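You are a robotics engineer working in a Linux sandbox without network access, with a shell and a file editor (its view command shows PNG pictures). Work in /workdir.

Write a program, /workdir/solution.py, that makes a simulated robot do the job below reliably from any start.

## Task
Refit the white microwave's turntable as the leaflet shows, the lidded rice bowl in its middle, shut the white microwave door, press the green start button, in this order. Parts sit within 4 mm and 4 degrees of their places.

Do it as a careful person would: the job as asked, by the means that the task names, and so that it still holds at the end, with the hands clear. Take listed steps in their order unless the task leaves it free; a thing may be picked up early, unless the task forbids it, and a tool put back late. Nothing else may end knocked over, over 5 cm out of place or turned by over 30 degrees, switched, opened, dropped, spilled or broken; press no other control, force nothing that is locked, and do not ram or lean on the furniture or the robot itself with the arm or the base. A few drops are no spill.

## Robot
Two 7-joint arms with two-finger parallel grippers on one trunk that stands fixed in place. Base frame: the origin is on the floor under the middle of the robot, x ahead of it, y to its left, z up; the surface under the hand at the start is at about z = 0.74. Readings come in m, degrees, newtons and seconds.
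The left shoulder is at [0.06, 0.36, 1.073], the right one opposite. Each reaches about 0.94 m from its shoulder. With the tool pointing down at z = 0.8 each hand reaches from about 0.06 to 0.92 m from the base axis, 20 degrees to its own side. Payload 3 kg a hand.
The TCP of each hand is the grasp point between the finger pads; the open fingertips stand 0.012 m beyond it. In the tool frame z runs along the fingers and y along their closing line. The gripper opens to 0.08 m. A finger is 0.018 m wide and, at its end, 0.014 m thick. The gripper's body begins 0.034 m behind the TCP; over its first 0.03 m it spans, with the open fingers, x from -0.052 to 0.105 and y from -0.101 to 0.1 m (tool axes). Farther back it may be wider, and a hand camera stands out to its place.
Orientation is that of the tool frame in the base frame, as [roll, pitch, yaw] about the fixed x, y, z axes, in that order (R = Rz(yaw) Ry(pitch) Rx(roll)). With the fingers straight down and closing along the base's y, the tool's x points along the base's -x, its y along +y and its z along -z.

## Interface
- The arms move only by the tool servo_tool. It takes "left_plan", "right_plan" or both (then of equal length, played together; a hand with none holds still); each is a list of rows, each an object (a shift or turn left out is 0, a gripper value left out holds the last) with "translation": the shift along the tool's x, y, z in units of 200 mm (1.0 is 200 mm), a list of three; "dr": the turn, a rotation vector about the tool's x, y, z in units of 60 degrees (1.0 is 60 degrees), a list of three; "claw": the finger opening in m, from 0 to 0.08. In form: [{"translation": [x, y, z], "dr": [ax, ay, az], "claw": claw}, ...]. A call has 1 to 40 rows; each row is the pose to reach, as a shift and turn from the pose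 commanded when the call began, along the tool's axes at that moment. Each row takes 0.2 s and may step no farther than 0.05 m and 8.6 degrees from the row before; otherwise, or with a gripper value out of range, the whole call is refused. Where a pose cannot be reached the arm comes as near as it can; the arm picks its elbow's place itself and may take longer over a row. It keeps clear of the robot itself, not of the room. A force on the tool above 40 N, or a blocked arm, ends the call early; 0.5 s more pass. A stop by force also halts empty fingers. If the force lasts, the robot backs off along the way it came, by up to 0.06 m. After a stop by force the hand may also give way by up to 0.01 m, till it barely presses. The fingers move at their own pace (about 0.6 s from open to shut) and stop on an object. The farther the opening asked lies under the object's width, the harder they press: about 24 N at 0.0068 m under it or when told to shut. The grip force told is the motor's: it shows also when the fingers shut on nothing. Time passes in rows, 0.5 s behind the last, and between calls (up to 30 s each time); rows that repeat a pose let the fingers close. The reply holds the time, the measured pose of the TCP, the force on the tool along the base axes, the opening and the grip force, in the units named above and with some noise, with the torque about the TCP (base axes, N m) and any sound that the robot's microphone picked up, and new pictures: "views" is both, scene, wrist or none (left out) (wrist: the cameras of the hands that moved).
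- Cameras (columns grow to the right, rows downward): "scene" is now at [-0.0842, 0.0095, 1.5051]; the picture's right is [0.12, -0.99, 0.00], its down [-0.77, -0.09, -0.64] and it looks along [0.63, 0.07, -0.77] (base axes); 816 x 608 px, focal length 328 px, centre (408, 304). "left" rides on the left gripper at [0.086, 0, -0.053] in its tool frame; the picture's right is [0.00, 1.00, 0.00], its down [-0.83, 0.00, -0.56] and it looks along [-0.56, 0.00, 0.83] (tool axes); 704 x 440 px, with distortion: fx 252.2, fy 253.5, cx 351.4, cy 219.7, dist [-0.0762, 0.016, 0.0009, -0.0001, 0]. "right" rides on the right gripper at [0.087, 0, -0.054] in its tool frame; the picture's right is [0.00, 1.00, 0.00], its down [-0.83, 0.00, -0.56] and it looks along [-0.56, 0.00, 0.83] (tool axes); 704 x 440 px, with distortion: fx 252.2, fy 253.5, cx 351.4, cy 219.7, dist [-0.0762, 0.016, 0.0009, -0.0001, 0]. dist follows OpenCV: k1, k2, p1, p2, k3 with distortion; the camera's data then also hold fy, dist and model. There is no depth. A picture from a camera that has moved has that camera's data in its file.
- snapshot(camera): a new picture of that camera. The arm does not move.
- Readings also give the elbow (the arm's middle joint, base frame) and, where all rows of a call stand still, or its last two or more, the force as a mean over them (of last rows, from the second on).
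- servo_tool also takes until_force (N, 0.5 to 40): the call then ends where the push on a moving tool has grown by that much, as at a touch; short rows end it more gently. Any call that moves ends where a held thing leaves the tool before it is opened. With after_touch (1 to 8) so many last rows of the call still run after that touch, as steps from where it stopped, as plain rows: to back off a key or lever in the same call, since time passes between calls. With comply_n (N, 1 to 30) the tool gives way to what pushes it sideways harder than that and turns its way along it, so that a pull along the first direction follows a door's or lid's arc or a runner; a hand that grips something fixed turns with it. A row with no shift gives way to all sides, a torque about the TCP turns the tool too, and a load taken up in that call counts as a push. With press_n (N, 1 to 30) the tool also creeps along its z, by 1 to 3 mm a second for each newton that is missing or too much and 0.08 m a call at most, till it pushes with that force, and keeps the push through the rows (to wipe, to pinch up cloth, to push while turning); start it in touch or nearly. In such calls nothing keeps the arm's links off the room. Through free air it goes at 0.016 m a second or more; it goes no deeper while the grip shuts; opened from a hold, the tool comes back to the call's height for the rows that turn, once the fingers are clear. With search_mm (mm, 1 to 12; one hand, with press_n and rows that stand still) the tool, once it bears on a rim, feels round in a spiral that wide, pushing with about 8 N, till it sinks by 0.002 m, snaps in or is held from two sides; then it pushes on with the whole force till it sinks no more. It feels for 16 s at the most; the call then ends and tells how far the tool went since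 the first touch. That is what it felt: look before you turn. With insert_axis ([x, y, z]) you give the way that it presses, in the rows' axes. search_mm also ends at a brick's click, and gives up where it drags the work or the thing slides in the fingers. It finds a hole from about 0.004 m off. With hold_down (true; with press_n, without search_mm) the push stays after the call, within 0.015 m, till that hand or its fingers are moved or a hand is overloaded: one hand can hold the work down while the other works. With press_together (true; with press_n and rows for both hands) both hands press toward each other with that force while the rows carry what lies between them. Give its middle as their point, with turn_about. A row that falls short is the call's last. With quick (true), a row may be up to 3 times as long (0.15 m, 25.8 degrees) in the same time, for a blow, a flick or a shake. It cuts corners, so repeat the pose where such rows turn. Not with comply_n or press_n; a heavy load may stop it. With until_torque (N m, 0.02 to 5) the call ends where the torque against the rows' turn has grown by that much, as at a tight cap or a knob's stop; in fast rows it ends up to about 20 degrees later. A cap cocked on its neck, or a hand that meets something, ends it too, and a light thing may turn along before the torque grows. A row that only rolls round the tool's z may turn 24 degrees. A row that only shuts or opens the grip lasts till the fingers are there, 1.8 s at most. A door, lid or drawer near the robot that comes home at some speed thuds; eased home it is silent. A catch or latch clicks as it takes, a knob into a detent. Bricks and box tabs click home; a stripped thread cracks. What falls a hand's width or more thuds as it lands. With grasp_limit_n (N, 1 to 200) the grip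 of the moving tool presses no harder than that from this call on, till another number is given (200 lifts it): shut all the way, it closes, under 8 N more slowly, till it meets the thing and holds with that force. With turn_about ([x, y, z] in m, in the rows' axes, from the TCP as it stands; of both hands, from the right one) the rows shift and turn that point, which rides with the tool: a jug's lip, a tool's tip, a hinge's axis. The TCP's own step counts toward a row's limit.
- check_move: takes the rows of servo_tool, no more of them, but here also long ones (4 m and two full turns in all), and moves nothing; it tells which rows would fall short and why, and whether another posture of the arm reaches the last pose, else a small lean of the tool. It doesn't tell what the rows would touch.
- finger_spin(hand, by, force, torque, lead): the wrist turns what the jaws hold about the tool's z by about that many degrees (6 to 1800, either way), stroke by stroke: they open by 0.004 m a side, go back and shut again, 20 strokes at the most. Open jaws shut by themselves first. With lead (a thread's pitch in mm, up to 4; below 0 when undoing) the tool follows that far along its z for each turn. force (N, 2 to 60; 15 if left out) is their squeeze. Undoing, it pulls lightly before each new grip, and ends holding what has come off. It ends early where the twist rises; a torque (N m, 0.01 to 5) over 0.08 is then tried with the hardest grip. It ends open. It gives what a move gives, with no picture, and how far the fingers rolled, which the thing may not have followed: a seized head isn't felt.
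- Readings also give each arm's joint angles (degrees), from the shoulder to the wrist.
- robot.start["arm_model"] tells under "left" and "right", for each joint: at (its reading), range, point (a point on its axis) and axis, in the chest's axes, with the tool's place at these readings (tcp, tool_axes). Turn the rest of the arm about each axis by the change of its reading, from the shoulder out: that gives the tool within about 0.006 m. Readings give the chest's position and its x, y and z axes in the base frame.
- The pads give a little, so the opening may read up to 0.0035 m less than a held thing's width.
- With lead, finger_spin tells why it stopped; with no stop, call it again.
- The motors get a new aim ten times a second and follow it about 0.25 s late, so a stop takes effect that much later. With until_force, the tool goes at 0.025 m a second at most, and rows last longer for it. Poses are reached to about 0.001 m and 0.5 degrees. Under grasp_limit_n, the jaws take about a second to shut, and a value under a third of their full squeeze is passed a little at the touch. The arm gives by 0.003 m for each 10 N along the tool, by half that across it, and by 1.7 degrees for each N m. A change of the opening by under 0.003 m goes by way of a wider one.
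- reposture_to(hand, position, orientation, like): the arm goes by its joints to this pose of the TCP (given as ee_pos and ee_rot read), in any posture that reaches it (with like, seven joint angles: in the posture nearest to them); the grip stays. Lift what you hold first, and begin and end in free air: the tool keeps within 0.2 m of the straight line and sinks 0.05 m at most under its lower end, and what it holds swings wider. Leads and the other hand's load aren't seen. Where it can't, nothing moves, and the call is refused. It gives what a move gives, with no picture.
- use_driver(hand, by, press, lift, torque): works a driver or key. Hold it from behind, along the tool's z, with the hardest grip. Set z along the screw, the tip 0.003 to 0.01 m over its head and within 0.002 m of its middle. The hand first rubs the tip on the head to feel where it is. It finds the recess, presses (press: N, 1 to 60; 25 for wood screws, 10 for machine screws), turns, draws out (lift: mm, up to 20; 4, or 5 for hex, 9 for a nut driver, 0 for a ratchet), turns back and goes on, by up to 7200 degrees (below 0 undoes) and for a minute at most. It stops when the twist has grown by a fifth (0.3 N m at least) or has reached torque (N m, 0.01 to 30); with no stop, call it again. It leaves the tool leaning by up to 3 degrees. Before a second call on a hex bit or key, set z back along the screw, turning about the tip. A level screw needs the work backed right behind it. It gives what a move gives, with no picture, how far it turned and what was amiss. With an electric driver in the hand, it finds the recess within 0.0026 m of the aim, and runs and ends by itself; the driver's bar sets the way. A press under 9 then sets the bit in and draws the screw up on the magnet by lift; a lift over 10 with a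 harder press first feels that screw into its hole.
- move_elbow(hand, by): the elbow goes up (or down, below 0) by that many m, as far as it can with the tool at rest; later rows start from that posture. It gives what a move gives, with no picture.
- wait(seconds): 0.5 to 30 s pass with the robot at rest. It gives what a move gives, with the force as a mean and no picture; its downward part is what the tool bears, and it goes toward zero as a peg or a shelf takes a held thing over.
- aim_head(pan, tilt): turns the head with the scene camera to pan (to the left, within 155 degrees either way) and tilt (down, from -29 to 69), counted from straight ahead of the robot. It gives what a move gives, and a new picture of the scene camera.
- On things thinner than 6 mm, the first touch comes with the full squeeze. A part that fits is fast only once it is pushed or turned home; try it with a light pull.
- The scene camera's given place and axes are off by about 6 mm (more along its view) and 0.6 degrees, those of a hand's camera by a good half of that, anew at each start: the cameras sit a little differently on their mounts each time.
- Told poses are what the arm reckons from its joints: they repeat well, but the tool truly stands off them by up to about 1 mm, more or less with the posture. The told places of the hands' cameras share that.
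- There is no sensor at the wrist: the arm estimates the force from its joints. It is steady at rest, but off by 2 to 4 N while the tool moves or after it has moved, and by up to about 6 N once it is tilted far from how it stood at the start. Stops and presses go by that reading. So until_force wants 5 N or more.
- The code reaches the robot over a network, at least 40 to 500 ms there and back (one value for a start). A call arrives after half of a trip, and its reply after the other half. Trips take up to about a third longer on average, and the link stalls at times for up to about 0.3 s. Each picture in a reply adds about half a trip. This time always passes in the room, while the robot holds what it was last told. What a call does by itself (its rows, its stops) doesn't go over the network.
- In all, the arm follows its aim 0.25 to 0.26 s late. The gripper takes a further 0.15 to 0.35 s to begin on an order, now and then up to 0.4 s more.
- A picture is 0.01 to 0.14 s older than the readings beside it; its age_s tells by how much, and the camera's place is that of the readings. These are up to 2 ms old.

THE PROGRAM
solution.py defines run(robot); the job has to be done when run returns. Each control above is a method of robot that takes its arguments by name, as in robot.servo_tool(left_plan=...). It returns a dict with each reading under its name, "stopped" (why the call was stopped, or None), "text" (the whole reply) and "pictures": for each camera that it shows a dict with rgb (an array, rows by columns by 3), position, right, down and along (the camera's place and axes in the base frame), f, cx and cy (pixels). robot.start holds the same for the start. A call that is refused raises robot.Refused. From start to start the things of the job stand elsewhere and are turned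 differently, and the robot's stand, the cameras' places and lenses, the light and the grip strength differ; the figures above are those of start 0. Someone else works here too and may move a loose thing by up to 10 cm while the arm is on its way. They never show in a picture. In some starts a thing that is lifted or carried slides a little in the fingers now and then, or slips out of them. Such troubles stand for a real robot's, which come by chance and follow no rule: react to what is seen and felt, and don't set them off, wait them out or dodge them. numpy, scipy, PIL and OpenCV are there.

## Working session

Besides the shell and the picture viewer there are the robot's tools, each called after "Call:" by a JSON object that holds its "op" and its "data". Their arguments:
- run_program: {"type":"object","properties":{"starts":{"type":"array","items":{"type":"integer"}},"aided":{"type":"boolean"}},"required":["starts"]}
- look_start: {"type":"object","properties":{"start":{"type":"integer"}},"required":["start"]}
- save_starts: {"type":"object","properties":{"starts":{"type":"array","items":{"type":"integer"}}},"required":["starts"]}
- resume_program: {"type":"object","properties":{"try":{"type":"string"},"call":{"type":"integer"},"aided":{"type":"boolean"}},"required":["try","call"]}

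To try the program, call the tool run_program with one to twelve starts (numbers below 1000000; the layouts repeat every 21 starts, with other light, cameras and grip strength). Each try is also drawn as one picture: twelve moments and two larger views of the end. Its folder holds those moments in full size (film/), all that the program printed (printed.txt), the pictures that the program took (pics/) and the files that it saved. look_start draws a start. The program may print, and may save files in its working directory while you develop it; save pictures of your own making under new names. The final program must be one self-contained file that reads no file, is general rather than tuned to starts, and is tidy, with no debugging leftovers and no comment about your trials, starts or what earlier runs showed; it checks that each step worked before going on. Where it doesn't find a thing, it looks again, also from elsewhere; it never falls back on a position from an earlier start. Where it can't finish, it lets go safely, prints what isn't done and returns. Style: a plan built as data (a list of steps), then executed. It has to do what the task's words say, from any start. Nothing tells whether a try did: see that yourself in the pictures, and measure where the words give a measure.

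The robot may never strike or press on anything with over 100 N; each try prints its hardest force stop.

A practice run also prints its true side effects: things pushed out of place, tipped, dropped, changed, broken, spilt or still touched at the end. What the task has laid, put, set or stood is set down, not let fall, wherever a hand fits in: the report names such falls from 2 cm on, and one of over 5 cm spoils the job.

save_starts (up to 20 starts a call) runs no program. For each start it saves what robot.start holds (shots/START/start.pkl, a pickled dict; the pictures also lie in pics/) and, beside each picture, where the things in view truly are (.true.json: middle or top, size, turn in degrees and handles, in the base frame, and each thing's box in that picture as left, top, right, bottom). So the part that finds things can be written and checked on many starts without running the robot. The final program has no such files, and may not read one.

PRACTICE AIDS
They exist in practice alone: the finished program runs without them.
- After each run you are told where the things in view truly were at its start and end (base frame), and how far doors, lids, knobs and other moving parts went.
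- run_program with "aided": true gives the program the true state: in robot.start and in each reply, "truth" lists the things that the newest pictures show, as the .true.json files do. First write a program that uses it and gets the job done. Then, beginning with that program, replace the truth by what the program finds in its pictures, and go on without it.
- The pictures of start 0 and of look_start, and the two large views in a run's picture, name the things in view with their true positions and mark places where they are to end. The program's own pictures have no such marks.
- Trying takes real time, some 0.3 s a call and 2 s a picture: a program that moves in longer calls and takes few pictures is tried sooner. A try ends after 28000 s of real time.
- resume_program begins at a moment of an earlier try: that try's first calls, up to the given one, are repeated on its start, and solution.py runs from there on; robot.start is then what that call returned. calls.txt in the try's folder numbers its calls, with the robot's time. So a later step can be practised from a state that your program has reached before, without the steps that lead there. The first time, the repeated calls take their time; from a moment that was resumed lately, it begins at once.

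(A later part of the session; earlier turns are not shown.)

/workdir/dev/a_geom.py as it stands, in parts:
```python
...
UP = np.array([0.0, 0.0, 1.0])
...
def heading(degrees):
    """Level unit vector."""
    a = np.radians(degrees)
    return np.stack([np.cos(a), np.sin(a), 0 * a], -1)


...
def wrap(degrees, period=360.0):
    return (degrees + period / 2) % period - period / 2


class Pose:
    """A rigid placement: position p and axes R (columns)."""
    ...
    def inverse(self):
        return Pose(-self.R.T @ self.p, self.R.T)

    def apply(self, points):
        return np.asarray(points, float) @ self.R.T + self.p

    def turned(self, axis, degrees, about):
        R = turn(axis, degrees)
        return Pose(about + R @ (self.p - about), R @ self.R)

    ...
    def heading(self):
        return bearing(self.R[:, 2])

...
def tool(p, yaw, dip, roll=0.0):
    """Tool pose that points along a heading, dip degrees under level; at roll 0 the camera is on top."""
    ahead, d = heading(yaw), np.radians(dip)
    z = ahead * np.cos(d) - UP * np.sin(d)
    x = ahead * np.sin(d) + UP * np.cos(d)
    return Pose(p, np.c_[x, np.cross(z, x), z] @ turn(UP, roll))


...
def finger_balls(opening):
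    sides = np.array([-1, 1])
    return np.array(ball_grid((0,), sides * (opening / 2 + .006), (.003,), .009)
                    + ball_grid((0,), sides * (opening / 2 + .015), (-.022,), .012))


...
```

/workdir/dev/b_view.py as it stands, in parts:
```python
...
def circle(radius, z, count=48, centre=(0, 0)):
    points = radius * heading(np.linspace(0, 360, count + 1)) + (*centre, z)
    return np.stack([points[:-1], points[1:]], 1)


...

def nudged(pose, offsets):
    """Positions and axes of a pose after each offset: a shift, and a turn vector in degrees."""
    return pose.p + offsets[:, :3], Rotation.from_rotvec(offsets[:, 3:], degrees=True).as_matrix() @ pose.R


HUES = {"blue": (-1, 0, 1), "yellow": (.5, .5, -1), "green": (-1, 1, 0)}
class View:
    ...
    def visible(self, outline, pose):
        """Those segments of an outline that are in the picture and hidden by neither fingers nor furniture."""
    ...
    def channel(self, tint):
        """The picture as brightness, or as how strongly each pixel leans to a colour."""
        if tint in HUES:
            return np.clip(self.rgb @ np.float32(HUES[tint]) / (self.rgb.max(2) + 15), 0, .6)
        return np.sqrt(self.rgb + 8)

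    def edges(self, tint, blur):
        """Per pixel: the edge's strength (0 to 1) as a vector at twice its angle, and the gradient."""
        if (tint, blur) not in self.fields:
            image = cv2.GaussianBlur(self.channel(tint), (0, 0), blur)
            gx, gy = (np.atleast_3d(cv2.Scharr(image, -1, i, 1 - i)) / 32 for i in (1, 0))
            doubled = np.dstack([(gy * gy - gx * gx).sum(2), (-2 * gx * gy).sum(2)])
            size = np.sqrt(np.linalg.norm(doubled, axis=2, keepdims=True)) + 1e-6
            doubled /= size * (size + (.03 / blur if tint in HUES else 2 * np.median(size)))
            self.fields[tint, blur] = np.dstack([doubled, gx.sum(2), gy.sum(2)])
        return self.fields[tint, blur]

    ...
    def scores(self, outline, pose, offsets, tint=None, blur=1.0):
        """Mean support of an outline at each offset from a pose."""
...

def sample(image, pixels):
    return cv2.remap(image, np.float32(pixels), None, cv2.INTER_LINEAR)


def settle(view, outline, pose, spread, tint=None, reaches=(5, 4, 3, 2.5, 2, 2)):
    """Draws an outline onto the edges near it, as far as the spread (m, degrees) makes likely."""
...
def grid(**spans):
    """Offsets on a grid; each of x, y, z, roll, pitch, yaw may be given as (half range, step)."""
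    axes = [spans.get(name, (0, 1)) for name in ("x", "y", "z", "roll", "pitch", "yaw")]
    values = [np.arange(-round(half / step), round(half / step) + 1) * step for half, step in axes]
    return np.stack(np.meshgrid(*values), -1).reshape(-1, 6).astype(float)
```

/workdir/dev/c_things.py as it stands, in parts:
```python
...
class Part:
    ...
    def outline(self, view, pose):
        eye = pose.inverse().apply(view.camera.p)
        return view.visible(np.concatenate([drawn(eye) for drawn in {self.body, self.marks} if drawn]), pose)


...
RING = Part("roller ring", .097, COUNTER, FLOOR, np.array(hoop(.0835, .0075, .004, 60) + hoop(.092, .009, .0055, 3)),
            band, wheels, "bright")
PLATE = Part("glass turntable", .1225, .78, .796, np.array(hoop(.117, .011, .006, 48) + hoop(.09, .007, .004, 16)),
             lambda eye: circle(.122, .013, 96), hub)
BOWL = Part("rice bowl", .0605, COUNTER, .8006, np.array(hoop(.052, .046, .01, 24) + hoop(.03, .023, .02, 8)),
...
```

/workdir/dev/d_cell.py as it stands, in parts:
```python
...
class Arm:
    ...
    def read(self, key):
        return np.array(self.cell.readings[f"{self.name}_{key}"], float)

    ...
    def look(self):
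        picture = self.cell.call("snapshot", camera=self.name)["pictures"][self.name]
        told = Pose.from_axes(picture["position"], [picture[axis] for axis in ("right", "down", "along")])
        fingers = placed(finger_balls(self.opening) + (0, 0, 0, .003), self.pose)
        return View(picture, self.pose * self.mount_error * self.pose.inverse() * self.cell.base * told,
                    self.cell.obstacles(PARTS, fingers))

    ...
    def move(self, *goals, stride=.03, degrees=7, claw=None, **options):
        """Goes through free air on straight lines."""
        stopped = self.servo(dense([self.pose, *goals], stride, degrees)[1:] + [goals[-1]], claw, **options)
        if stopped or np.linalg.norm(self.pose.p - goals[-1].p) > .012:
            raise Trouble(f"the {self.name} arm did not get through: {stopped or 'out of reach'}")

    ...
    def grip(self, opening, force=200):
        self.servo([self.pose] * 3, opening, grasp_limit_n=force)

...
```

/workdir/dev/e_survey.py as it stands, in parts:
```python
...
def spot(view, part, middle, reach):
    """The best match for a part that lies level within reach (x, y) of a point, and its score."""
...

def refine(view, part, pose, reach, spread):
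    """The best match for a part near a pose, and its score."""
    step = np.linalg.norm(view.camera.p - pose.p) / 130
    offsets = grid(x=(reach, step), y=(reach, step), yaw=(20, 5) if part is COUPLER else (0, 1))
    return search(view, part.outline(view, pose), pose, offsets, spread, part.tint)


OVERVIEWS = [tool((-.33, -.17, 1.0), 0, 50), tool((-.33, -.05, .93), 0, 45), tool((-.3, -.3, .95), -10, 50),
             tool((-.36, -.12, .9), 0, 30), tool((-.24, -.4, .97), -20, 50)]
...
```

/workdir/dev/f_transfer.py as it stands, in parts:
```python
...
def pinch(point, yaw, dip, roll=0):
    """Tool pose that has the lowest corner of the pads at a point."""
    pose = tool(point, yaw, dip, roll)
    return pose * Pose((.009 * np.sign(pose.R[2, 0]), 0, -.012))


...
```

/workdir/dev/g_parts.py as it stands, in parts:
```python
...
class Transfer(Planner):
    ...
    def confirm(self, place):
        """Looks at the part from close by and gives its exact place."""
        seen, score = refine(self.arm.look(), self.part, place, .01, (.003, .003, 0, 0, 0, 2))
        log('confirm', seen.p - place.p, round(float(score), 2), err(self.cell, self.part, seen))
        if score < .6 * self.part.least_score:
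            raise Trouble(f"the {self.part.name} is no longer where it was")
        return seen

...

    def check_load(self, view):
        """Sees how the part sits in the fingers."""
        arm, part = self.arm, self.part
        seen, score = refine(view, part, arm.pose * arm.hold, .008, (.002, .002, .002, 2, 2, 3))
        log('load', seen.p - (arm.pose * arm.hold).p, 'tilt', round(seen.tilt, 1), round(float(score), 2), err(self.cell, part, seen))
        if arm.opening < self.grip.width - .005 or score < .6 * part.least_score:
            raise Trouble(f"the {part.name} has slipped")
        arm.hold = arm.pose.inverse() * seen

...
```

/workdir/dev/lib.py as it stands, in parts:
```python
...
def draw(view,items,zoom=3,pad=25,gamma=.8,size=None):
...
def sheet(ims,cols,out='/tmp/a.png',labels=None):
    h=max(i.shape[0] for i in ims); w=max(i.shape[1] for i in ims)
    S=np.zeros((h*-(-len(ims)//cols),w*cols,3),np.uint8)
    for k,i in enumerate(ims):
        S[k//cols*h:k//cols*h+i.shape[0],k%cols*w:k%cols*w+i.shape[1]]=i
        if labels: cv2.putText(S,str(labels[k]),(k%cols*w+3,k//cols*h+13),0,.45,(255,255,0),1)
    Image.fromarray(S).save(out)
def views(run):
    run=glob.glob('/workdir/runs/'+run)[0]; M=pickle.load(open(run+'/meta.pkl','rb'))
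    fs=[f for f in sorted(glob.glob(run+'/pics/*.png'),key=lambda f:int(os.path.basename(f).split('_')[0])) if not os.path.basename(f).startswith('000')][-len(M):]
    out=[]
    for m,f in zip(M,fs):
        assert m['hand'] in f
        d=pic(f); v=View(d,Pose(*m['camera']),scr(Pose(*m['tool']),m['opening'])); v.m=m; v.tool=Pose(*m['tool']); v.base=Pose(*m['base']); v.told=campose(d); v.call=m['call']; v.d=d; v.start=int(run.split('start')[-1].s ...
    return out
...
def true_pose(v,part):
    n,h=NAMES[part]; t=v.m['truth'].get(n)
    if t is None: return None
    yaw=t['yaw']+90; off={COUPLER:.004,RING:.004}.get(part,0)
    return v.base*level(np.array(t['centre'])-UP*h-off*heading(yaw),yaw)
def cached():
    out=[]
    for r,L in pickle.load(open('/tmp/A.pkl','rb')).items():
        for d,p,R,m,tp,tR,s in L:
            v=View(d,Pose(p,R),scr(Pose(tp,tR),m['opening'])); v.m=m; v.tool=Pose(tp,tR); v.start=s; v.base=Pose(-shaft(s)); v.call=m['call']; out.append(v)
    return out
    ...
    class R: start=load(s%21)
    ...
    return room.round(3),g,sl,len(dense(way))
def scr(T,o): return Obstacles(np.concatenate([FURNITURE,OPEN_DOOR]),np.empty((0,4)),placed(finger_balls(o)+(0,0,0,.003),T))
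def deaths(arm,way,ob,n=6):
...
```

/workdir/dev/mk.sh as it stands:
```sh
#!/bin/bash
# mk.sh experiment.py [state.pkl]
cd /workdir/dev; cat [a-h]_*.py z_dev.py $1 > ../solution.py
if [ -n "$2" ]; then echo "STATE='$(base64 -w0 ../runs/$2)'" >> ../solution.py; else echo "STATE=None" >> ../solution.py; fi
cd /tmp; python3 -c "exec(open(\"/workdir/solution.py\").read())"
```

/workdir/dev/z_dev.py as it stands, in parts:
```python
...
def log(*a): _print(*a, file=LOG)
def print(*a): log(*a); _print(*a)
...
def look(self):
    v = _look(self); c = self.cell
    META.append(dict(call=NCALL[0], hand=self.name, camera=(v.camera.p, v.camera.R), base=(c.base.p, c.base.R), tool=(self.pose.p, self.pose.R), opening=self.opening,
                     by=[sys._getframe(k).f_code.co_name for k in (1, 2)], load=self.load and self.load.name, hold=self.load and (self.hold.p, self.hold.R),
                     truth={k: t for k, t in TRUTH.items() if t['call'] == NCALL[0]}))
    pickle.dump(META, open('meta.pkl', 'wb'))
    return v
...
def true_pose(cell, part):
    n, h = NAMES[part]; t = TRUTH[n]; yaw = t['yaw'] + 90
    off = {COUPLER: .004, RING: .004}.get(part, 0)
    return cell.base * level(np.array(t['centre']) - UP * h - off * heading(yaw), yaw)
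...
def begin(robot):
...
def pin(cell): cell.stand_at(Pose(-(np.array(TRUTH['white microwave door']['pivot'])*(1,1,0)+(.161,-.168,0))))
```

View /tmp/a.png

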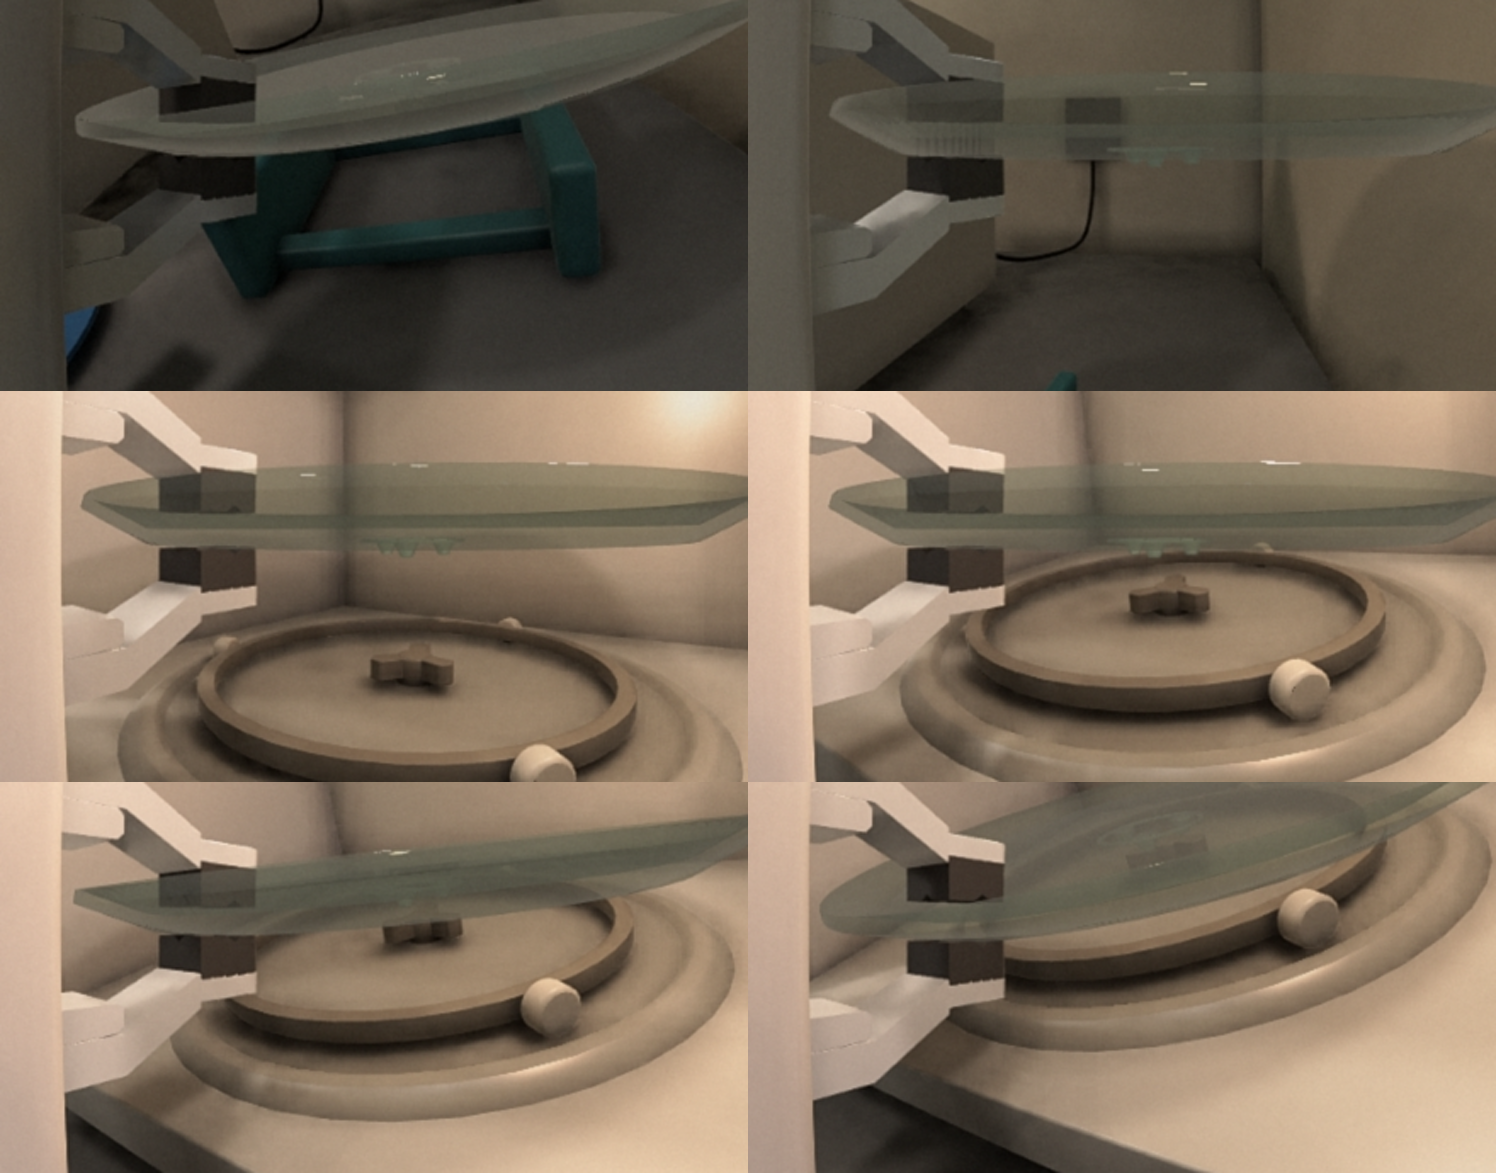

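```bash
cd /workdir/dev; python3 - <<'E'
s=open('b_view.py').read()
s=s.replace('''def nudged(''','''def silhouette(profile, eye, count=120):
    """The outline of a turned body with these (radius, height) corners, seen from a point."""
    points = np.concatenate([circle(radius, z, 120)[:, 0] for radius, z in profile])
    rays = (points - eye) @ Rotation.align_vectors([-eye], [UP])[0].as_matrix()
    flat = rays[:, :2] / rays[:, 2:]
    hull = cv2.convexHull(np.float32(flat), clockwise=True, returnPoints=False).ravel()
    hull = np.append(hull, hull[0])
    run = np.append(0, np.cumsum(np.linalg.norm(np.diff(flat[hull], axis=0), axis=1)))
    even = np.stack([np.interp(np.linspace(0, run[-1], count + 1), run, axis) for axis in points[hull].T], 1)
    return np.stack([even[:-1], even[1:]], 1)


def nudged(''')
open('b_view.py','w').write(s)
E
cat > t4.py <<'E'
from lib import *
V=[v for r in sys.argv[1].split(',') for v in views(r+'*') if v.m['opening']<.02 and 'small glass turntable' in v.m['truth']]
prof=eval(sys.argv[2]) if len(sys.argv)>2 else ((.105,0),(.1225,.0102),(.1205,.0145))
ims=[]
for v in V:
    t=v.m['truth']['small glass turntable']; c=v.base.apply(t['centre']); T=v.tool; h=T.heading; d=np.degrees(np.arcsin(-T.R[2,2]))
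    best=[]
    for rel in range(-21,36,3):
        P=T*tool((-.105,0,.004),0,rel,90).inverse(); o=v.visible(silhouette(prof,P.inverse().apply(v.camera.p)),P)
        G=grid(x=(.016,.002),y=(.006,.003),z=(.004,.001),roll=(2,1)); sc=v.scores(o,P,G,None,2.0); p,R=nudged(P,G[[sc.argmax()]]); best.append((sc.max(),rel,Pose(p[0],R[0])))
    _,rel,P=max(best,key=lambda b:b[0])
    for k in range(2):
        o=v.visible(silhouette(prof,P.inverse().apply(v.camera.p)),P); P,s=settle(v,o,P,(.004,.004,.003,2,2,0))
    print(v.call,'dip %.0f'%d,'tilt',t['tilt'],'%.1f'%P.tilt,'err',((P.apply((0,0,.004))-c)*1e3).round(1),'%.2f'%s)
    im=draw(v,[(o,P)],zoom=1.6,pad=30); ims.append(np.rot90(im,-1))
sheet(ims[-10:],2)
E
python3 t4.py 023,025
```

```text
120 dip 30 tilt 6 8.8 err [-3.9 18.5  1.8] 0.63
122 dip 31 tilt 6 9.4 err [ 1.3 12.  -2.7] 0.68
124 dip 19 tilt 11 12.8 err [-13.5  10.6   3. ] 0.55
126 dip 10 tilt 15 16.0 err [-21.9  15.2   3.2] 0.41
128 dip -0 tilt 11 9.2 err [2.6 3.3 5.3] 0.68
130 dip -0 tilt 11 9.2 err [-1.2  0.7  4.9] 0.66
133 dip 0 tilt 12 7.6 err [-2.   9.4 11. ] 0.54
135 dip -0 tilt 12 9.7 err [2.3 2.7 6.6] 0.66
120 dip 29 tilt 10 9.8 err [1.3 1.2 0.7] 0.85
122 dip 1 tilt 5 4.8 err [-0.5 -1.8  1.5] 0.57
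124 dip 0 tilt 0 1.5 err [15.2  7.6  2.4] 0.49
127 dip -0 tilt 1 0.6 err [-0.4 -1.3  1.7] 0.71
129 dip 0 tilt 1 0.1 err [-0.4 -1.   2.2] 0.74
131 dip -0 tilt 0 0.7 err [-0.7 -0.9  1.7] 0.72
133 dip 10 tilt 10 11.1 err [-0.5 -6.  -1.6] 0.66
135 dip 19 tilt 8 8.0 err [0.8 0.8 1.4] 0.73
137 dip 30 tilt 4 4.1 err [0.4 0.8 0.5] 0.70
139 dip 33 tilt 2 22.4 err [-19.9  -0.7 -36.3] 0.50
```

View /tmp/a.png

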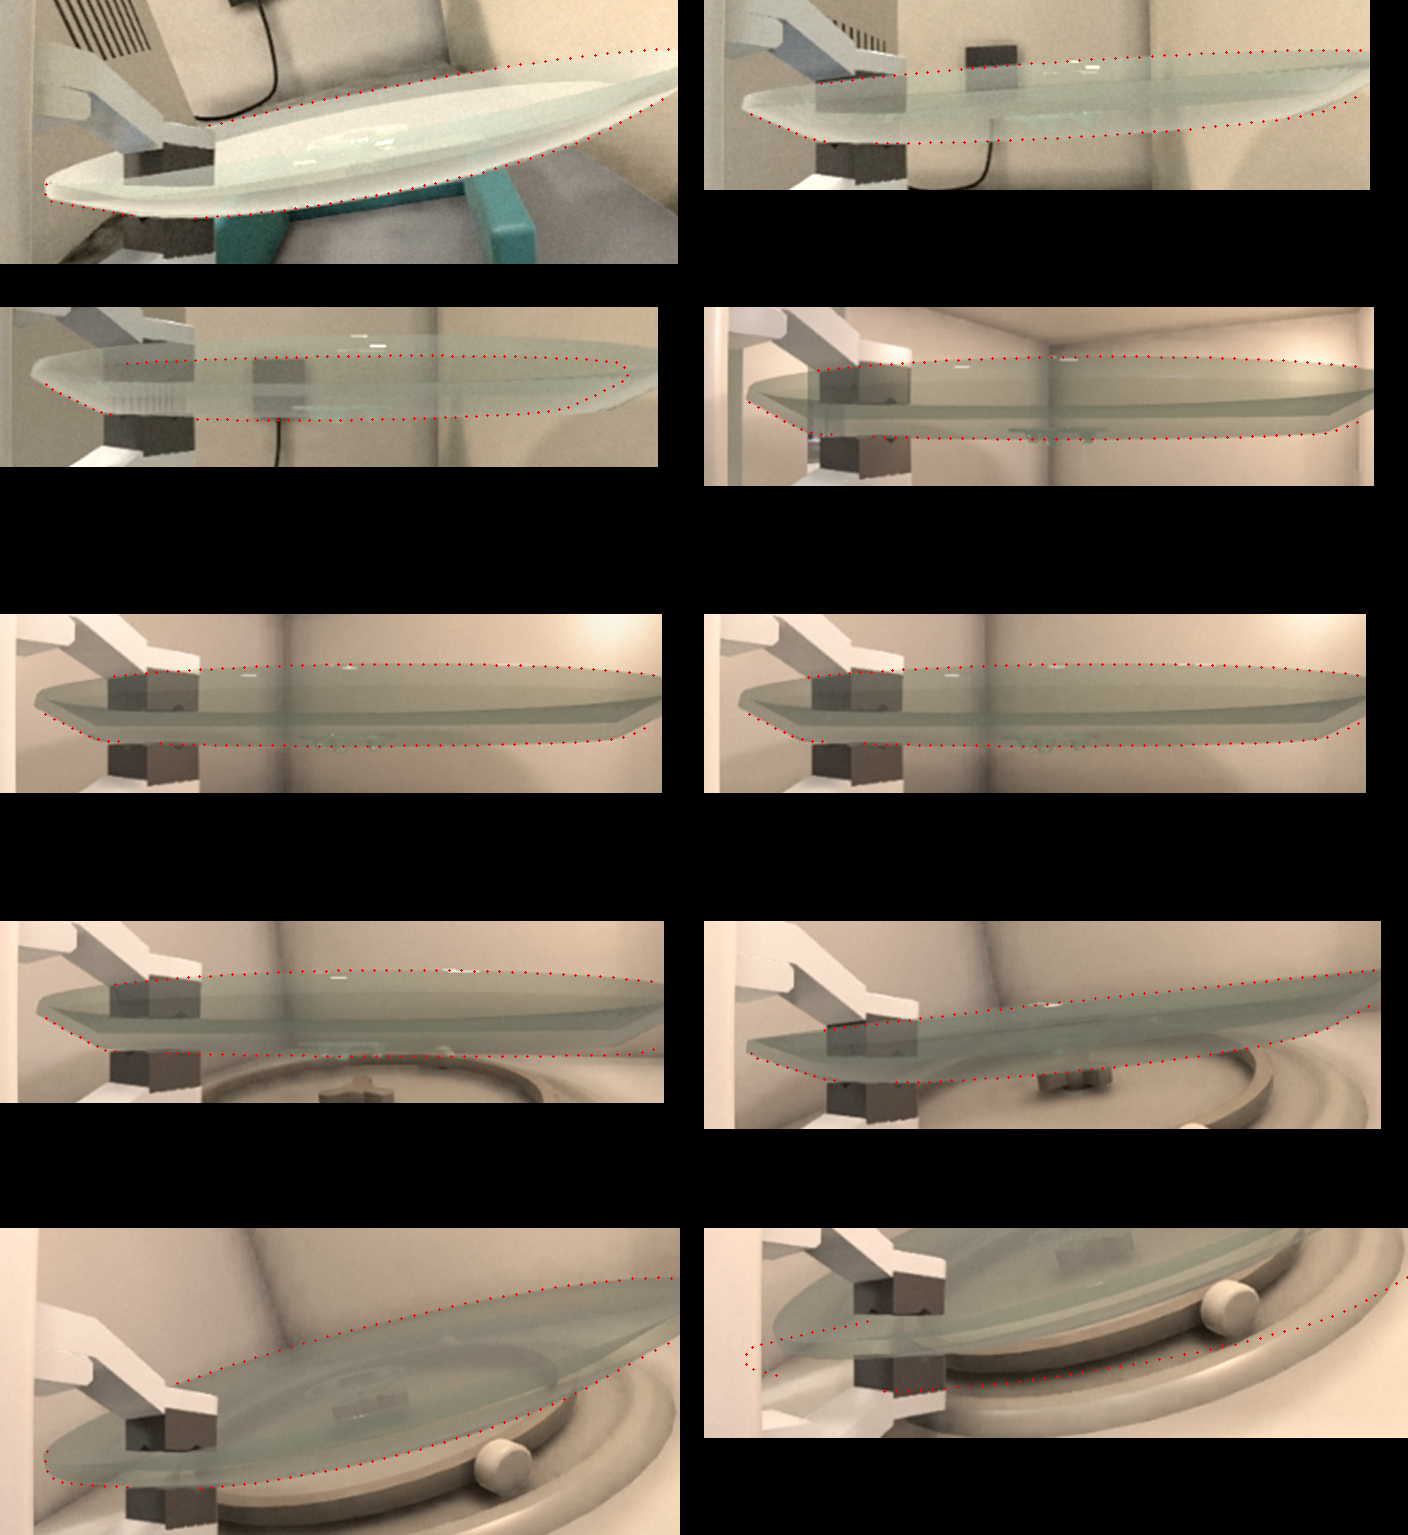

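```bash
cd /workdir/dev; python3 - <<'E'
from lib import *
V=views('025*'); W=views('023*'); C=[v for v in cached() if v.start==15 and v.tool.p[1]<-.4 and v.tool.p[2]<.95]
ims=[]
for v in [V[3],V[5],V[10],W[0],W[-1],C[0]]:
    c=cv2.GaussianBlur(v.rgb@np.float32((-.7,1,-.3))/(v.rgb.max(2)+15),(0,0),1); lo,hi=np.percentile(c,(2,99)); print(lo,hi)
    ims.append(cv2.resize(np.dstack([(np.clip((c-lo)/(hi-lo),0,1)*255).astype(np.uint8)]*3),None,fx=.7,fy=.7))
sheet(ims,3)
E
```

```text
-0.02841409042477608 0.257489398419857
-0.07031241312623024 0.015318828281014904
-0.06766673535108567 0.00506658859085267
-0.060967929661273956 0.2404942888021459
-0.07166243702173233 0.006429932839237093
-0.008986549060791731 0.10510560043156143
```

View /tmp/a.png

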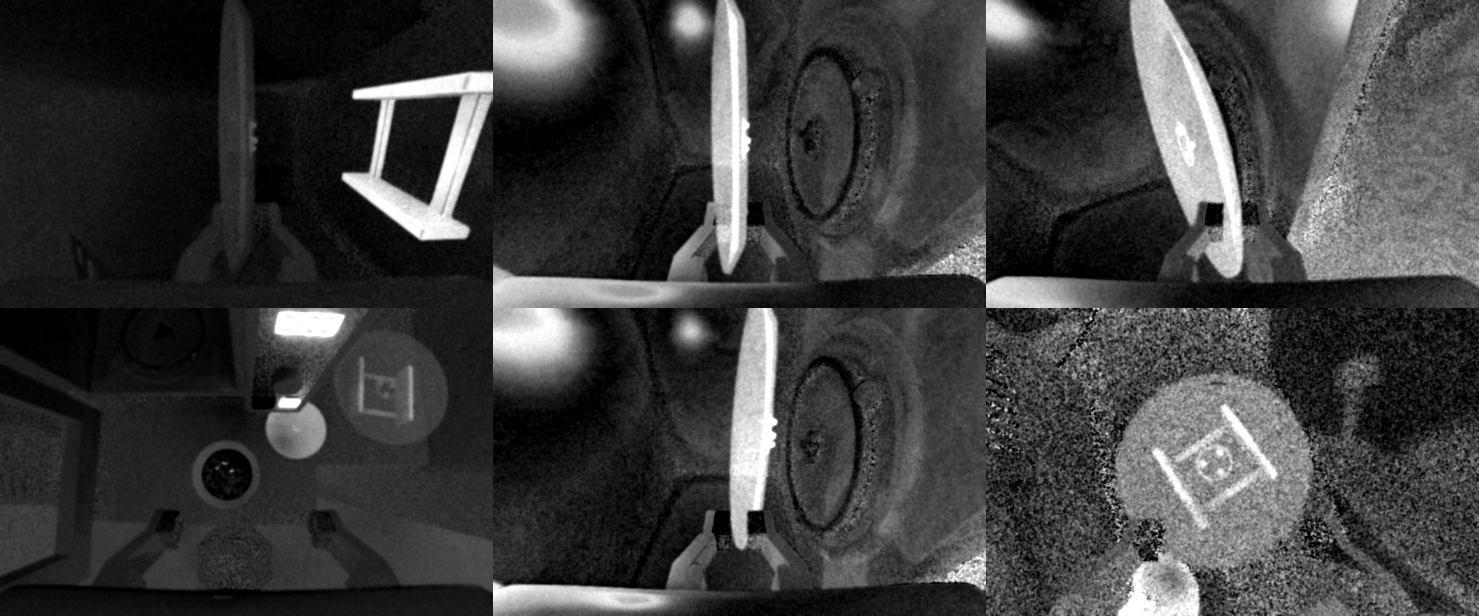

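```bash
cd /workdir/dev; python3 - <<'E'
s=open('b_view.py').read()
s=s.replace('''        if tint in HUES:
            return np.clip(''','''        if tint == "glass":
            return self.rgb @ np.float32((-.7, 1, -.3)) / (self.rgb.max(2) + 15)
        if tint in HUES:
            return np.clip(''')
open('b_view.py','w').write(s)
s=open('c_things.py').read()
s=s.replace('''lambda eye: circle(.122, .013, 96), hub)''','''lambda eye: silhouette(((.105, 0), (.1225, .0102), (.1205, .0145)), eye), hub, "glass")''')
s=s.replace('''        return view.visible(np.concatenate([drawn(eye) for drawn in {self.body, self.marks} if drawn]), pose)''','''        marks = [self.marks(eye)] if self.marks not in (None, self.body) and eye[2] > .05 else []
        return view.visible(np.concatenate([self.body(eye), *marks]), pose)''')
open('c_things.py','w').write(s)
s=open('e_survey.py').read()
a=s.index("def refine("); b=s.index("OVERVIEWS = ")
s=s[:a]+'''def refine(view, part, guesses, reach, spread):
    """The best match for a part near any of some poses, and its score."""
    step = np.linalg.norm(view.camera.p - guesses[0].p) / 130
    offsets = grid(x=(reach, step), y=(reach, step))
    starts, fits = [], []
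    for guess in guesses:
        scores = view.scores(part.outline(view, guess), guess, offsets, part.tint, 1.5)
        starts.append((guess + offsets[np.argmax(scores), :3], scores.max()))
    for pose, score in sorted(starts, key=lambda start: -start[1])[:4]:
        for reaches in ((3, 3, 2.5), (2, 2, 2)):
            pose, score = settle(view, part.outline(view, pose), pose, spread, part.tint, reaches)
        fits.append((pose, score))
    return max(fits, key=lambda fit: fit[1])


'''+s[b:]
open('e_survey.py','w').write(s)
s=open('g_parts.py').read()
s=s.replace("refine(self.arm.look(), self.part, place, .01,","refine(self.arm.look(), self.part, [place], .01,")
s=s.replace("refine(view, part, arm.pose * arm.hold, .008,","refine(view, part, self.slips(arm.pose * arm.hold), .01,")
s=s.replace('''    def check_load(self, view):''','''    def slips(self, pose):
        """Poses that the held part may have turned to."""
        about = self.arm.pose
        return [pose.turned(about.R[:, 1], degrees, about.p) for degrees in range(-9, 10, 3)]

    def check_load(self, view):''')
s+='''
    def slips(self, pose):
        about = self.arm.pose
        return [pose.turned(about.R[:, 0], pitch, about.p).turned(about.R[:, 2], roll, about.p)
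                for pitch, roll in product(range(-14, 15, 2), range(-6, 7, 2))]
'''
open('g_parts.py','w').write(s)
E
cat > t4.py <<'E'
from lib import *
import time
V=[v for r in sys.argv[1].split(',') for v in views(r+'*') if v.m['opening']<.02 and 'small glass turntable' in v.m['truth']]
if len(sys.argv)>2: PLATE.body=lambda eye: silhouette(eval(sys.argv[2]),eye)
ims=[]
for v in V:
    t=v.m['truth']['small glass turntable']; c=v.base.apply(t['centre']); T=v.tool; h=T.heading; d=np.degrees(np.arcsin(-T.R[2,2])); t0=time.time()
    P=T*tool((-.108,0,.003),0,d-8,90).inverse()
    P,s=refine(v,PLATE,[P.turned(T.R[:,0],a,T.p).turned(T.R[:,2],b,T.p) for a,b in product(range(-14,15,2),range(-6,7,2))],.01,(.003,.003,.002,2,2,0))
    print(v.call,'dip %.0f'%d,'tilt',t['tilt'],'%.1f'%P.tilt,'err',((P.apply((0,0,.004))-c)*1e3).round(1),'%.2f'%s,'%.1fs'%(time.time()-t0))
    im=draw(v,[(PLATE.outline(v,P),P)],zoom=1.6,pad=30); ims.append(np.rot90(im,-1))
sheet(ims[-10:],2)
E
python3 t4.py 023,025; python3 - <<'E'
import sys; sys.path.insert(0,'/workdir/dev')
from lib import *
V=[v for r in ('017*','022_start3','023*') for v in views(r) if np.linalg.norm(v.tool.p-OVERVIEWS[0].p)<.02][::2]+[v for v in cached() if v.start==15 and true_pose(v,PLATE) and v.tool.p[2]<1.2]
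for v in V:
    o=[]
    for PLATE.tint in (None,'glass'):
        P,s=spot(v,PLATE,np.array([-.12,-.43,.78]),(.2,.14)); T=true_pose(v,PLATE); o.append('%s %.0f %.2f'%(((P.p-T.p)[:2]*1e3).round(1),wrap(P.yaw-T.yaw,120),s))
    print(v.start,v.tool.p.round(2),*o)
E
```

```text
120 dip 30 tilt 6 9.0 err [-16.8   3.5   7.6] 0.32 1.2s
122 dip 31 tilt 6 8.8 err [-12.    7.6   7.5] 0.30 1.2s
124 dip 19 tilt 11 12.0 err [-8.9  7.6  8.9] 0.19 1.2s
126 dip 10 tilt 15 10.0 err [-14.1  15.   21.9] 0.30 0.9s
128 dip -0 tilt 11 7.2 err [-7.9  2.4 13.1] 0.36 1.0s
130 dip -0 tilt 11 6.1 err [-14.3  12.2  19.2] 0.32 1.1s
133 dip 0 tilt 12 10.4 err [-24.6   7.1   7.3] 0.37 1.1s
135 dip -0 tilt 12 6.9 err [-28.7  -0.3  20.5] 0.36 1.1s
120 dip 29 tilt 10 11.1 err [6.6 2.  1.4] 0.32 1.1s
122 dip 1 tilt 5 3.8 err [ 2.  -1.4 -0.8] 0.52 1.0s
124 dip 0 tilt 0 3.4 err [13.6 -5.5 -3.5] 0.53 1.1s
127 dip -0 tilt 1 0.5 err [ 0.6 -0.3  1.4] 0.67 1.1s
129 dip 0 tilt 1 3.3 err [ 6.7  2.6 -3.2] 0.73 1.1s
131 dip -0 tilt 0 2.6 err [ 6.6  3.1 -3.6] 0.73 1.3s
133 dip 10 tilt 10 12.2 err [ 5.   2.  -4.1] 0.73 1.1s
135 dip 19 tilt 8 7.8 err [1.7 1.7 1.4] 0.80 1.1s
137 dip 30 tilt 4 4.2 err [0.5 0.8 0.6] 0.75 1.1s
139 dip 33 tilt 2 1.9 err [0.4 1.1 0.8] 0.74 1.2s
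1 [-0.33 -0.17  1.  ] [-1.3 -0.9] 1 0.49 [-0.3 -1.1] 12 0.10
1 [-0.33 -0.17  1.  ] [-1.2 -0.8] 2 0.47 [-0.8  0. ] 4 0.20
3 [-0.33 -0.17  1.  ] [0.8 1.3] 2 0.56 [0.3 1.9] 2 0.41
3 [-0.33 -0.17  1.  ] [1. 1.] 3 0.55 [-0.2  1.6] 5 0.41
15 [-0.35 -0.31  1.15] [ 0.2 -2.3] 0 0.65 [ 1.7 -0.6] -12 0.15
15 [-0.13 -0.    0.86] [37.  50.2] 45 0.04 [83.1 -7.7] 46 0.01
15 [-0.25 -0.05  0.95] [-139.6  103.2] -50 0.06 [-227.1  143.7] 4 0.06
15 [-0.11 -0.44  0.91] [ 0.9 -0.7] -2 0.67 [ 3.5 -1.2] 9 0.07
15 [-0.23 -0.3   0.8 ] [ 2.1 -1.6] -0 0.53 [-46.9  73.3] 11 0.02
15 [-0.3  -0.14  0.84] [-117.1  128. ] 41 0.17 [-178.5  106.5] 7 0.05
15 [-0.28 -0.    0.84] [-128.   150.6] 49 0.30 [-204.8  148.3] 45 0.01
15 [-0.24 -0.    0.8 ] [-143.5  150.1] 46 0.04 [-142.9  148. ] 47 0.01
15 [-0.13 -0.    0.86] [61.2 17.6] 47 0.03 [ -9.1 108.2] 13 0.02
15 [-0.25 -0.05  0.95] [-130.8  106.9] -3 0.14 [-1.7 -3.5] 60 0.04
15 [-0.11 -0.44  0.91] [ 2.3 -1.7] -2 0.63 [ 1.8 -2.5] -4 0.18
```

View /tmp/a.png

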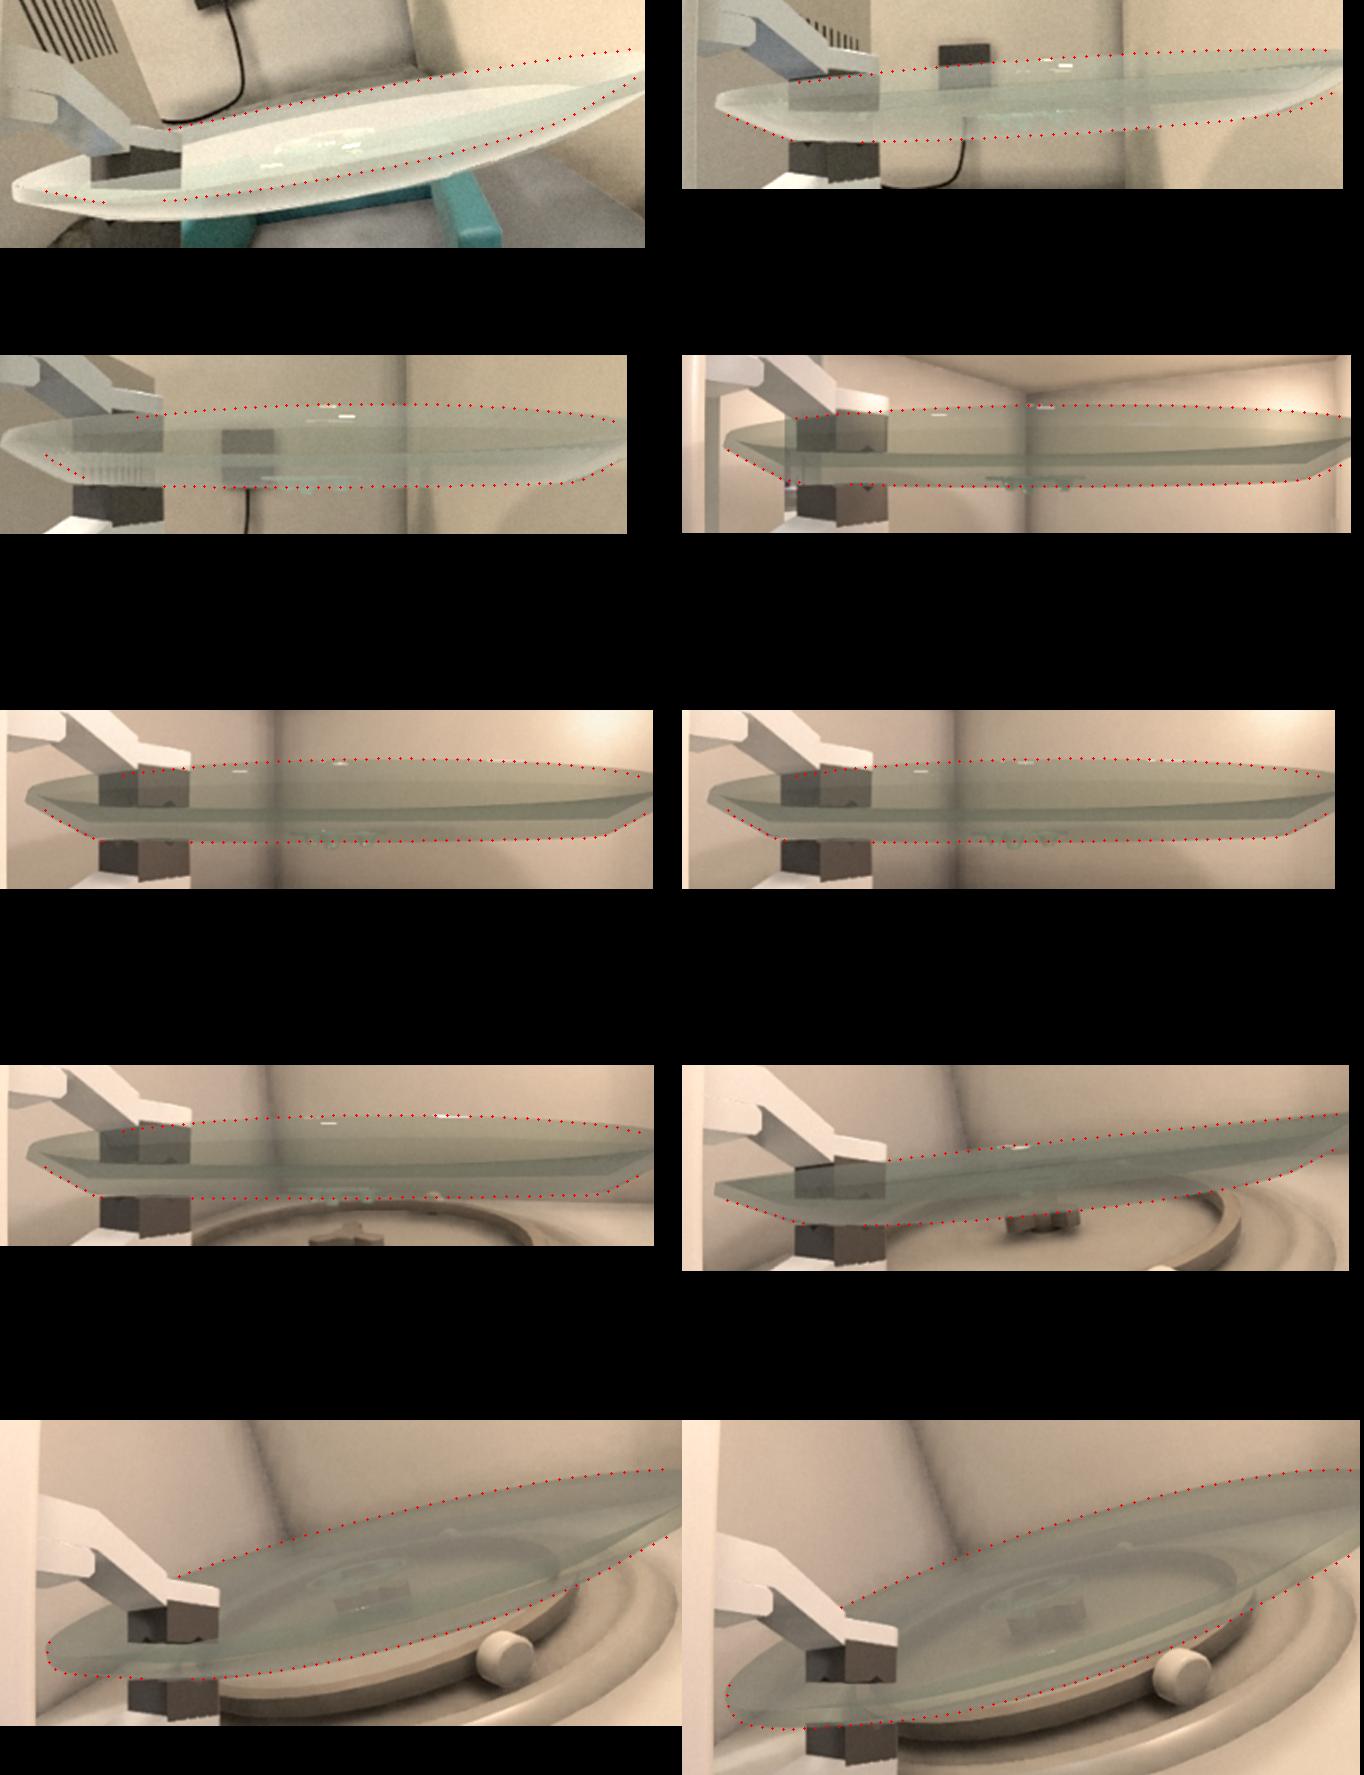

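```bash
cd /workdir/dev; python3 - <<'E'
s=open('b_view.py').read()
s=s.replace('''        if tint == "glass":
            return self.rgb @ np.float32((-.7, 1, -.3)) / (self.rgb.max(2) + 15)
''','')
s=s.replace('''            image = cv2.GaussianBlur(self.channel(tint), (0, 0), blur)
            gx, gy = (np.atleast_3d(cv2.Scharr(image, -1, i, 1 - i)) / 32 for i in (1, 0))
''','''            gx, gy = gradients(self.channel(tint), blur)
''').replace('''            self.fields[tint, blur] = np.dstack(''','''            if tint == "glass":
                gx, gy = gradients(self.rgb @ np.float32((-.7, 1, -.3)) / (self.rgb.max(2) + 15), 2.5)
            self.fields[tint, blur] = np.dstack(''').replace('''def sample(''','''def gradients(image, blur):
    smooth = cv2.GaussianBlur(image, (0, 0), blur)
    return [np.atleast_3d(cv2.Scharr(smooth, -1, i, 1 - i)) / 32 for i in (1, 0)]


def sample(''')
open('b_view.py','w').write(s)
s=open('d_cell.py').read()
s=s.replace("finger_balls(self.opening) + (0, 0, 0, .003)","finger_balls(self.opening + .01) + (0, 0, 0, .002)")
open('d_cell.py','w').write(s)
s=open('lib.py').read()
s=s.replace("finger_balls(o)+(0,0,0,.003)","finger_balls(o+.01)+(0,0,0,.002)")
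open('lib.py','w').write(s)
s=open('e_survey.py').read()
s=s.replace("((3, 3, 2.5), (2, 2, 2))","((7, 6, 5), (4, 3, 3), (2.5, 2, 2))")
open('e_survey.py','w').write(s)
E
python3 t4.py 025 > /tmp/o1 & python3 t4.py 025 '((.104,0),(.1225,.0102),(.1205,.014))' | cut -d' ' -f7- > /tmp/o2; wait;  python3 t4.py 025 '((.105,0),(.1225,.0095),(.1205,.0135))' | cut -d' ' -f7- > /tmp/o3; paste /tmp/o1 /tmp/o2 /tmp/o3
```

```text
120 dip 29 tilt 10 9.9 err [1.  0.8 1. ] 0.69 0.9s	err [0.4 0.6 1.3] 0.68 1.2s	err [0.5 0.7 1.8] 0.67 1.2s
122 dip 1 tilt 5 5.2 err [-1.4 -1.1  2.3] 0.60 1.1s	err [-3.7 -2.9  1.5] 0.62 1.2s	err [-5.9 -4.7  2. ] 0.60 1.5s
124 dip 0 tilt 0 0.4 err [-1.  -0.6  1.8] 0.56 1.1s	err [-2.4 -1.5  1.1] 0.56 1.2s	err [-4.3 -3.4  1.5] 0.55 1.5s
127 dip -0 tilt 1 0.7 err [-0.5 -1.3  1.7] 0.69 0.9s	err [-2.  -3.4  1.4] 0.65 1.2s	err [-2.9 -6.   1.7] 0.65 1.0s
129 dip 0 tilt 1 0.1 err [-0.6 -0.9  2.3] 0.74 1.0s	err [-1.7 -2.8  1.7] 0.71 1.2s	err [-2.6 -5.4  1.9] 0.70 1.1s
131 dip -0 tilt 0 0.8 err [-0.9 -0.9  1.8] 0.74 1.2s	err [-2.1 -2.7  1.2] 0.72 1.2s	err [-3.  -5.4  1.3] 0.70 1.2s
133 dip 10 tilt 10 9.8 err [-1.6 -5.3  1.4] 0.68 1.2s	err [ 2.9  4.2 -4.5] 0.57 1.2s	err [-1.7 -9.1 -3.6] 0.62 1.3s
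135 dip 19 tilt 8 8.0 err [-0.3  0.5  1.8] 0.76 0.9s	err [-0.8 -0.4  2.1] 0.76 1.1s	err [-0.8 -0.3  2.6] 0.74 1.3s
137 dip 30 tilt 4 4.1 err [0.5 0.8 0.6] 0.73 1.1s	err [-0.6 -0.2  1. ] 0.71 1.1s	err [-0.6 -0.3  1.5] 0.70 1.2s
139 dip 33 tilt 2 1.9 err [0.1 0.8 1.1] 0.73 0.9s	err [-1.6  7.3  2. ] 0.65 1.1s	err [-0.6 -0.8  2.1] 0.65 1.2s
```

```bash
cd /workdir/dev; sed -i 's/(.1225, .0102), (.1205, .0145)/(.1225, .0103), (.1205, .0147)/' c_things.py; sed -i 's/RING: .004}/RING: .0052}/' z_dev.py; sed -i 's/RING:.004}/RING:.0052}/' lib.py
cat > x3.py <<'E'
def run(robot):
    cell=begin(robot); pin(cell); a=cell.right
    def rep(tag):
        a.look(); T=true_pose(cell,RING); t=TRUTH['roller ring']; log(tag,(T.p*1e3).round(1),T.yaw,t['tilt'],t['foot_top_z'],a.read('wrist_force'))
    a.grip(0)
    for h,sgn in ((-25,1),):
        P=lambda r,z=.789: pinch(r*heading(h)+UP*z,0,45)
        a.move(P(.06,.82)); a.move(P(.06)); rep('start')
        for r in np.arange(.068,.086,.002):
            a.move(P(r),stride=.001); rep('out %.3f'%r)
        a.move(P(.05,.82))
    P=lambda x,z=.789: pinch((x,0,z),0,45)
    a.move(P(-.05,.82)); a.move(P(-.05))
    for x in np.arange(-.066,-.09,-.002):
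        a.move(P(x),stride=.001); rep('back %.3f'%x)
    a.move(P(-.05,.82)); rep('free')
E
./mk.sh x3.py 022_start3/state_ring.pkl
```

```text
(no output)
```

Call:
{"op": "resume_program", "data": {"try": "022_start3", "call": 109, "aided": true}}

```text
start 3: the program crashed; ended at 257 s after 2 calls; force stops 0; side effects: none; picture: runs/026_start3/film.png
truly, at the start (base frame, m): roller ring middle [0.524, 0.179, 0.747], turned -78.0 degrees; small glass turntable middle [0.67, -0.351, 0.784], turned -97.0 degrees; bowl of lemon rice middle [0.492, -0.024, 0.767], turned -90.0 degrees; splatter lid middle [0.589, -0.165, 0.758], turned -97.0 degrees; drive coupler middle [0.613, 0.028, 0.746], turned -92.0 degrees; white microwave door middle [0.452, 0.265, 0.89], turned to 90.0 degrees (shut 0.0, open 90.0); green start button middle [0.616, -0.135, 0.812], slid to -0.0 (shut 0.0, open 0.003); white microwave time dial middle [0.609, -0.113, 0.89], turned to 0.0 degrees (shut 0.0, open 300.0); turntable leaflet middle [0.767, 0.055, 1.153], turned -90.0 degrees; red stop button middle [0.616, -0.091, 0.812], slid to -0.0 (shut 0.0, open 0.003); drying stand middle [0.67, -0.351, 0.76], turned -97.0 degrees
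truly, at the end (base frame, m): roller ring middle [0.785, 0.111, 0.789], turned -100.0 degrees; bowl of lemon rice middle [0.492, -0.024, 0.767], turned -90.0 degrees; splatter lid middle [0.589, -0.165, 0.758], turned -97.0 degrees; drive coupler middle [0.784, 0.111, 0.789], turned -70.0 degrees; white microwave door middle [0.452, 0.265, 0.89], turned to 90.0 degrees (shut 0.0, open 90.0); red stop button middle [0.616, -0.091, 0.812], slid to -0.0 (shut 0.0, open 0.003); turntable leaflet middle [0.767, 0.055, 1.153], turned -90.0 degrees; white microwave time dial middle [0.609, -0.113, 0.89], turned to 0.0 degrees (shut 0.0, open 300.0)
truly, parts that move: white microwave door turns from 0 (shut) to 90 (open) degrees: 90 at the start, 90 to 90 on the way, 90 at the end; green start button slides from 0 (shut) to 3 (open) mm: -0 at the start, -0 to -0 on the way, -0 at the end; white microwave time dial turns from 0 (shut) to 300 (open) degrees: 0 at the start, 0 to 0 on the way, 0 at the end; red stop button slides from 0 (shut) to 3 (open) mm: -0 at the start, -0 to -0 on the way, -0 at the end
Traceback (most recent call last):
  File "solution.py", line 1273, in run
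    a.move(P(.06,.82)); a.move(P(.06)); rep('start')
    ~~~~~~^^^^^^^^^^^^
  File "solution.py", line 600, in move
    raise Trouble(f"the {self.name} arm did not get through: {stopped or 'out of reach'}")
<run_path>.Trouble: the right arm did not get through: stopped in row 6 (right hand): the arm was blocked (hand on something outside); the commanded pose is now the measured one
```

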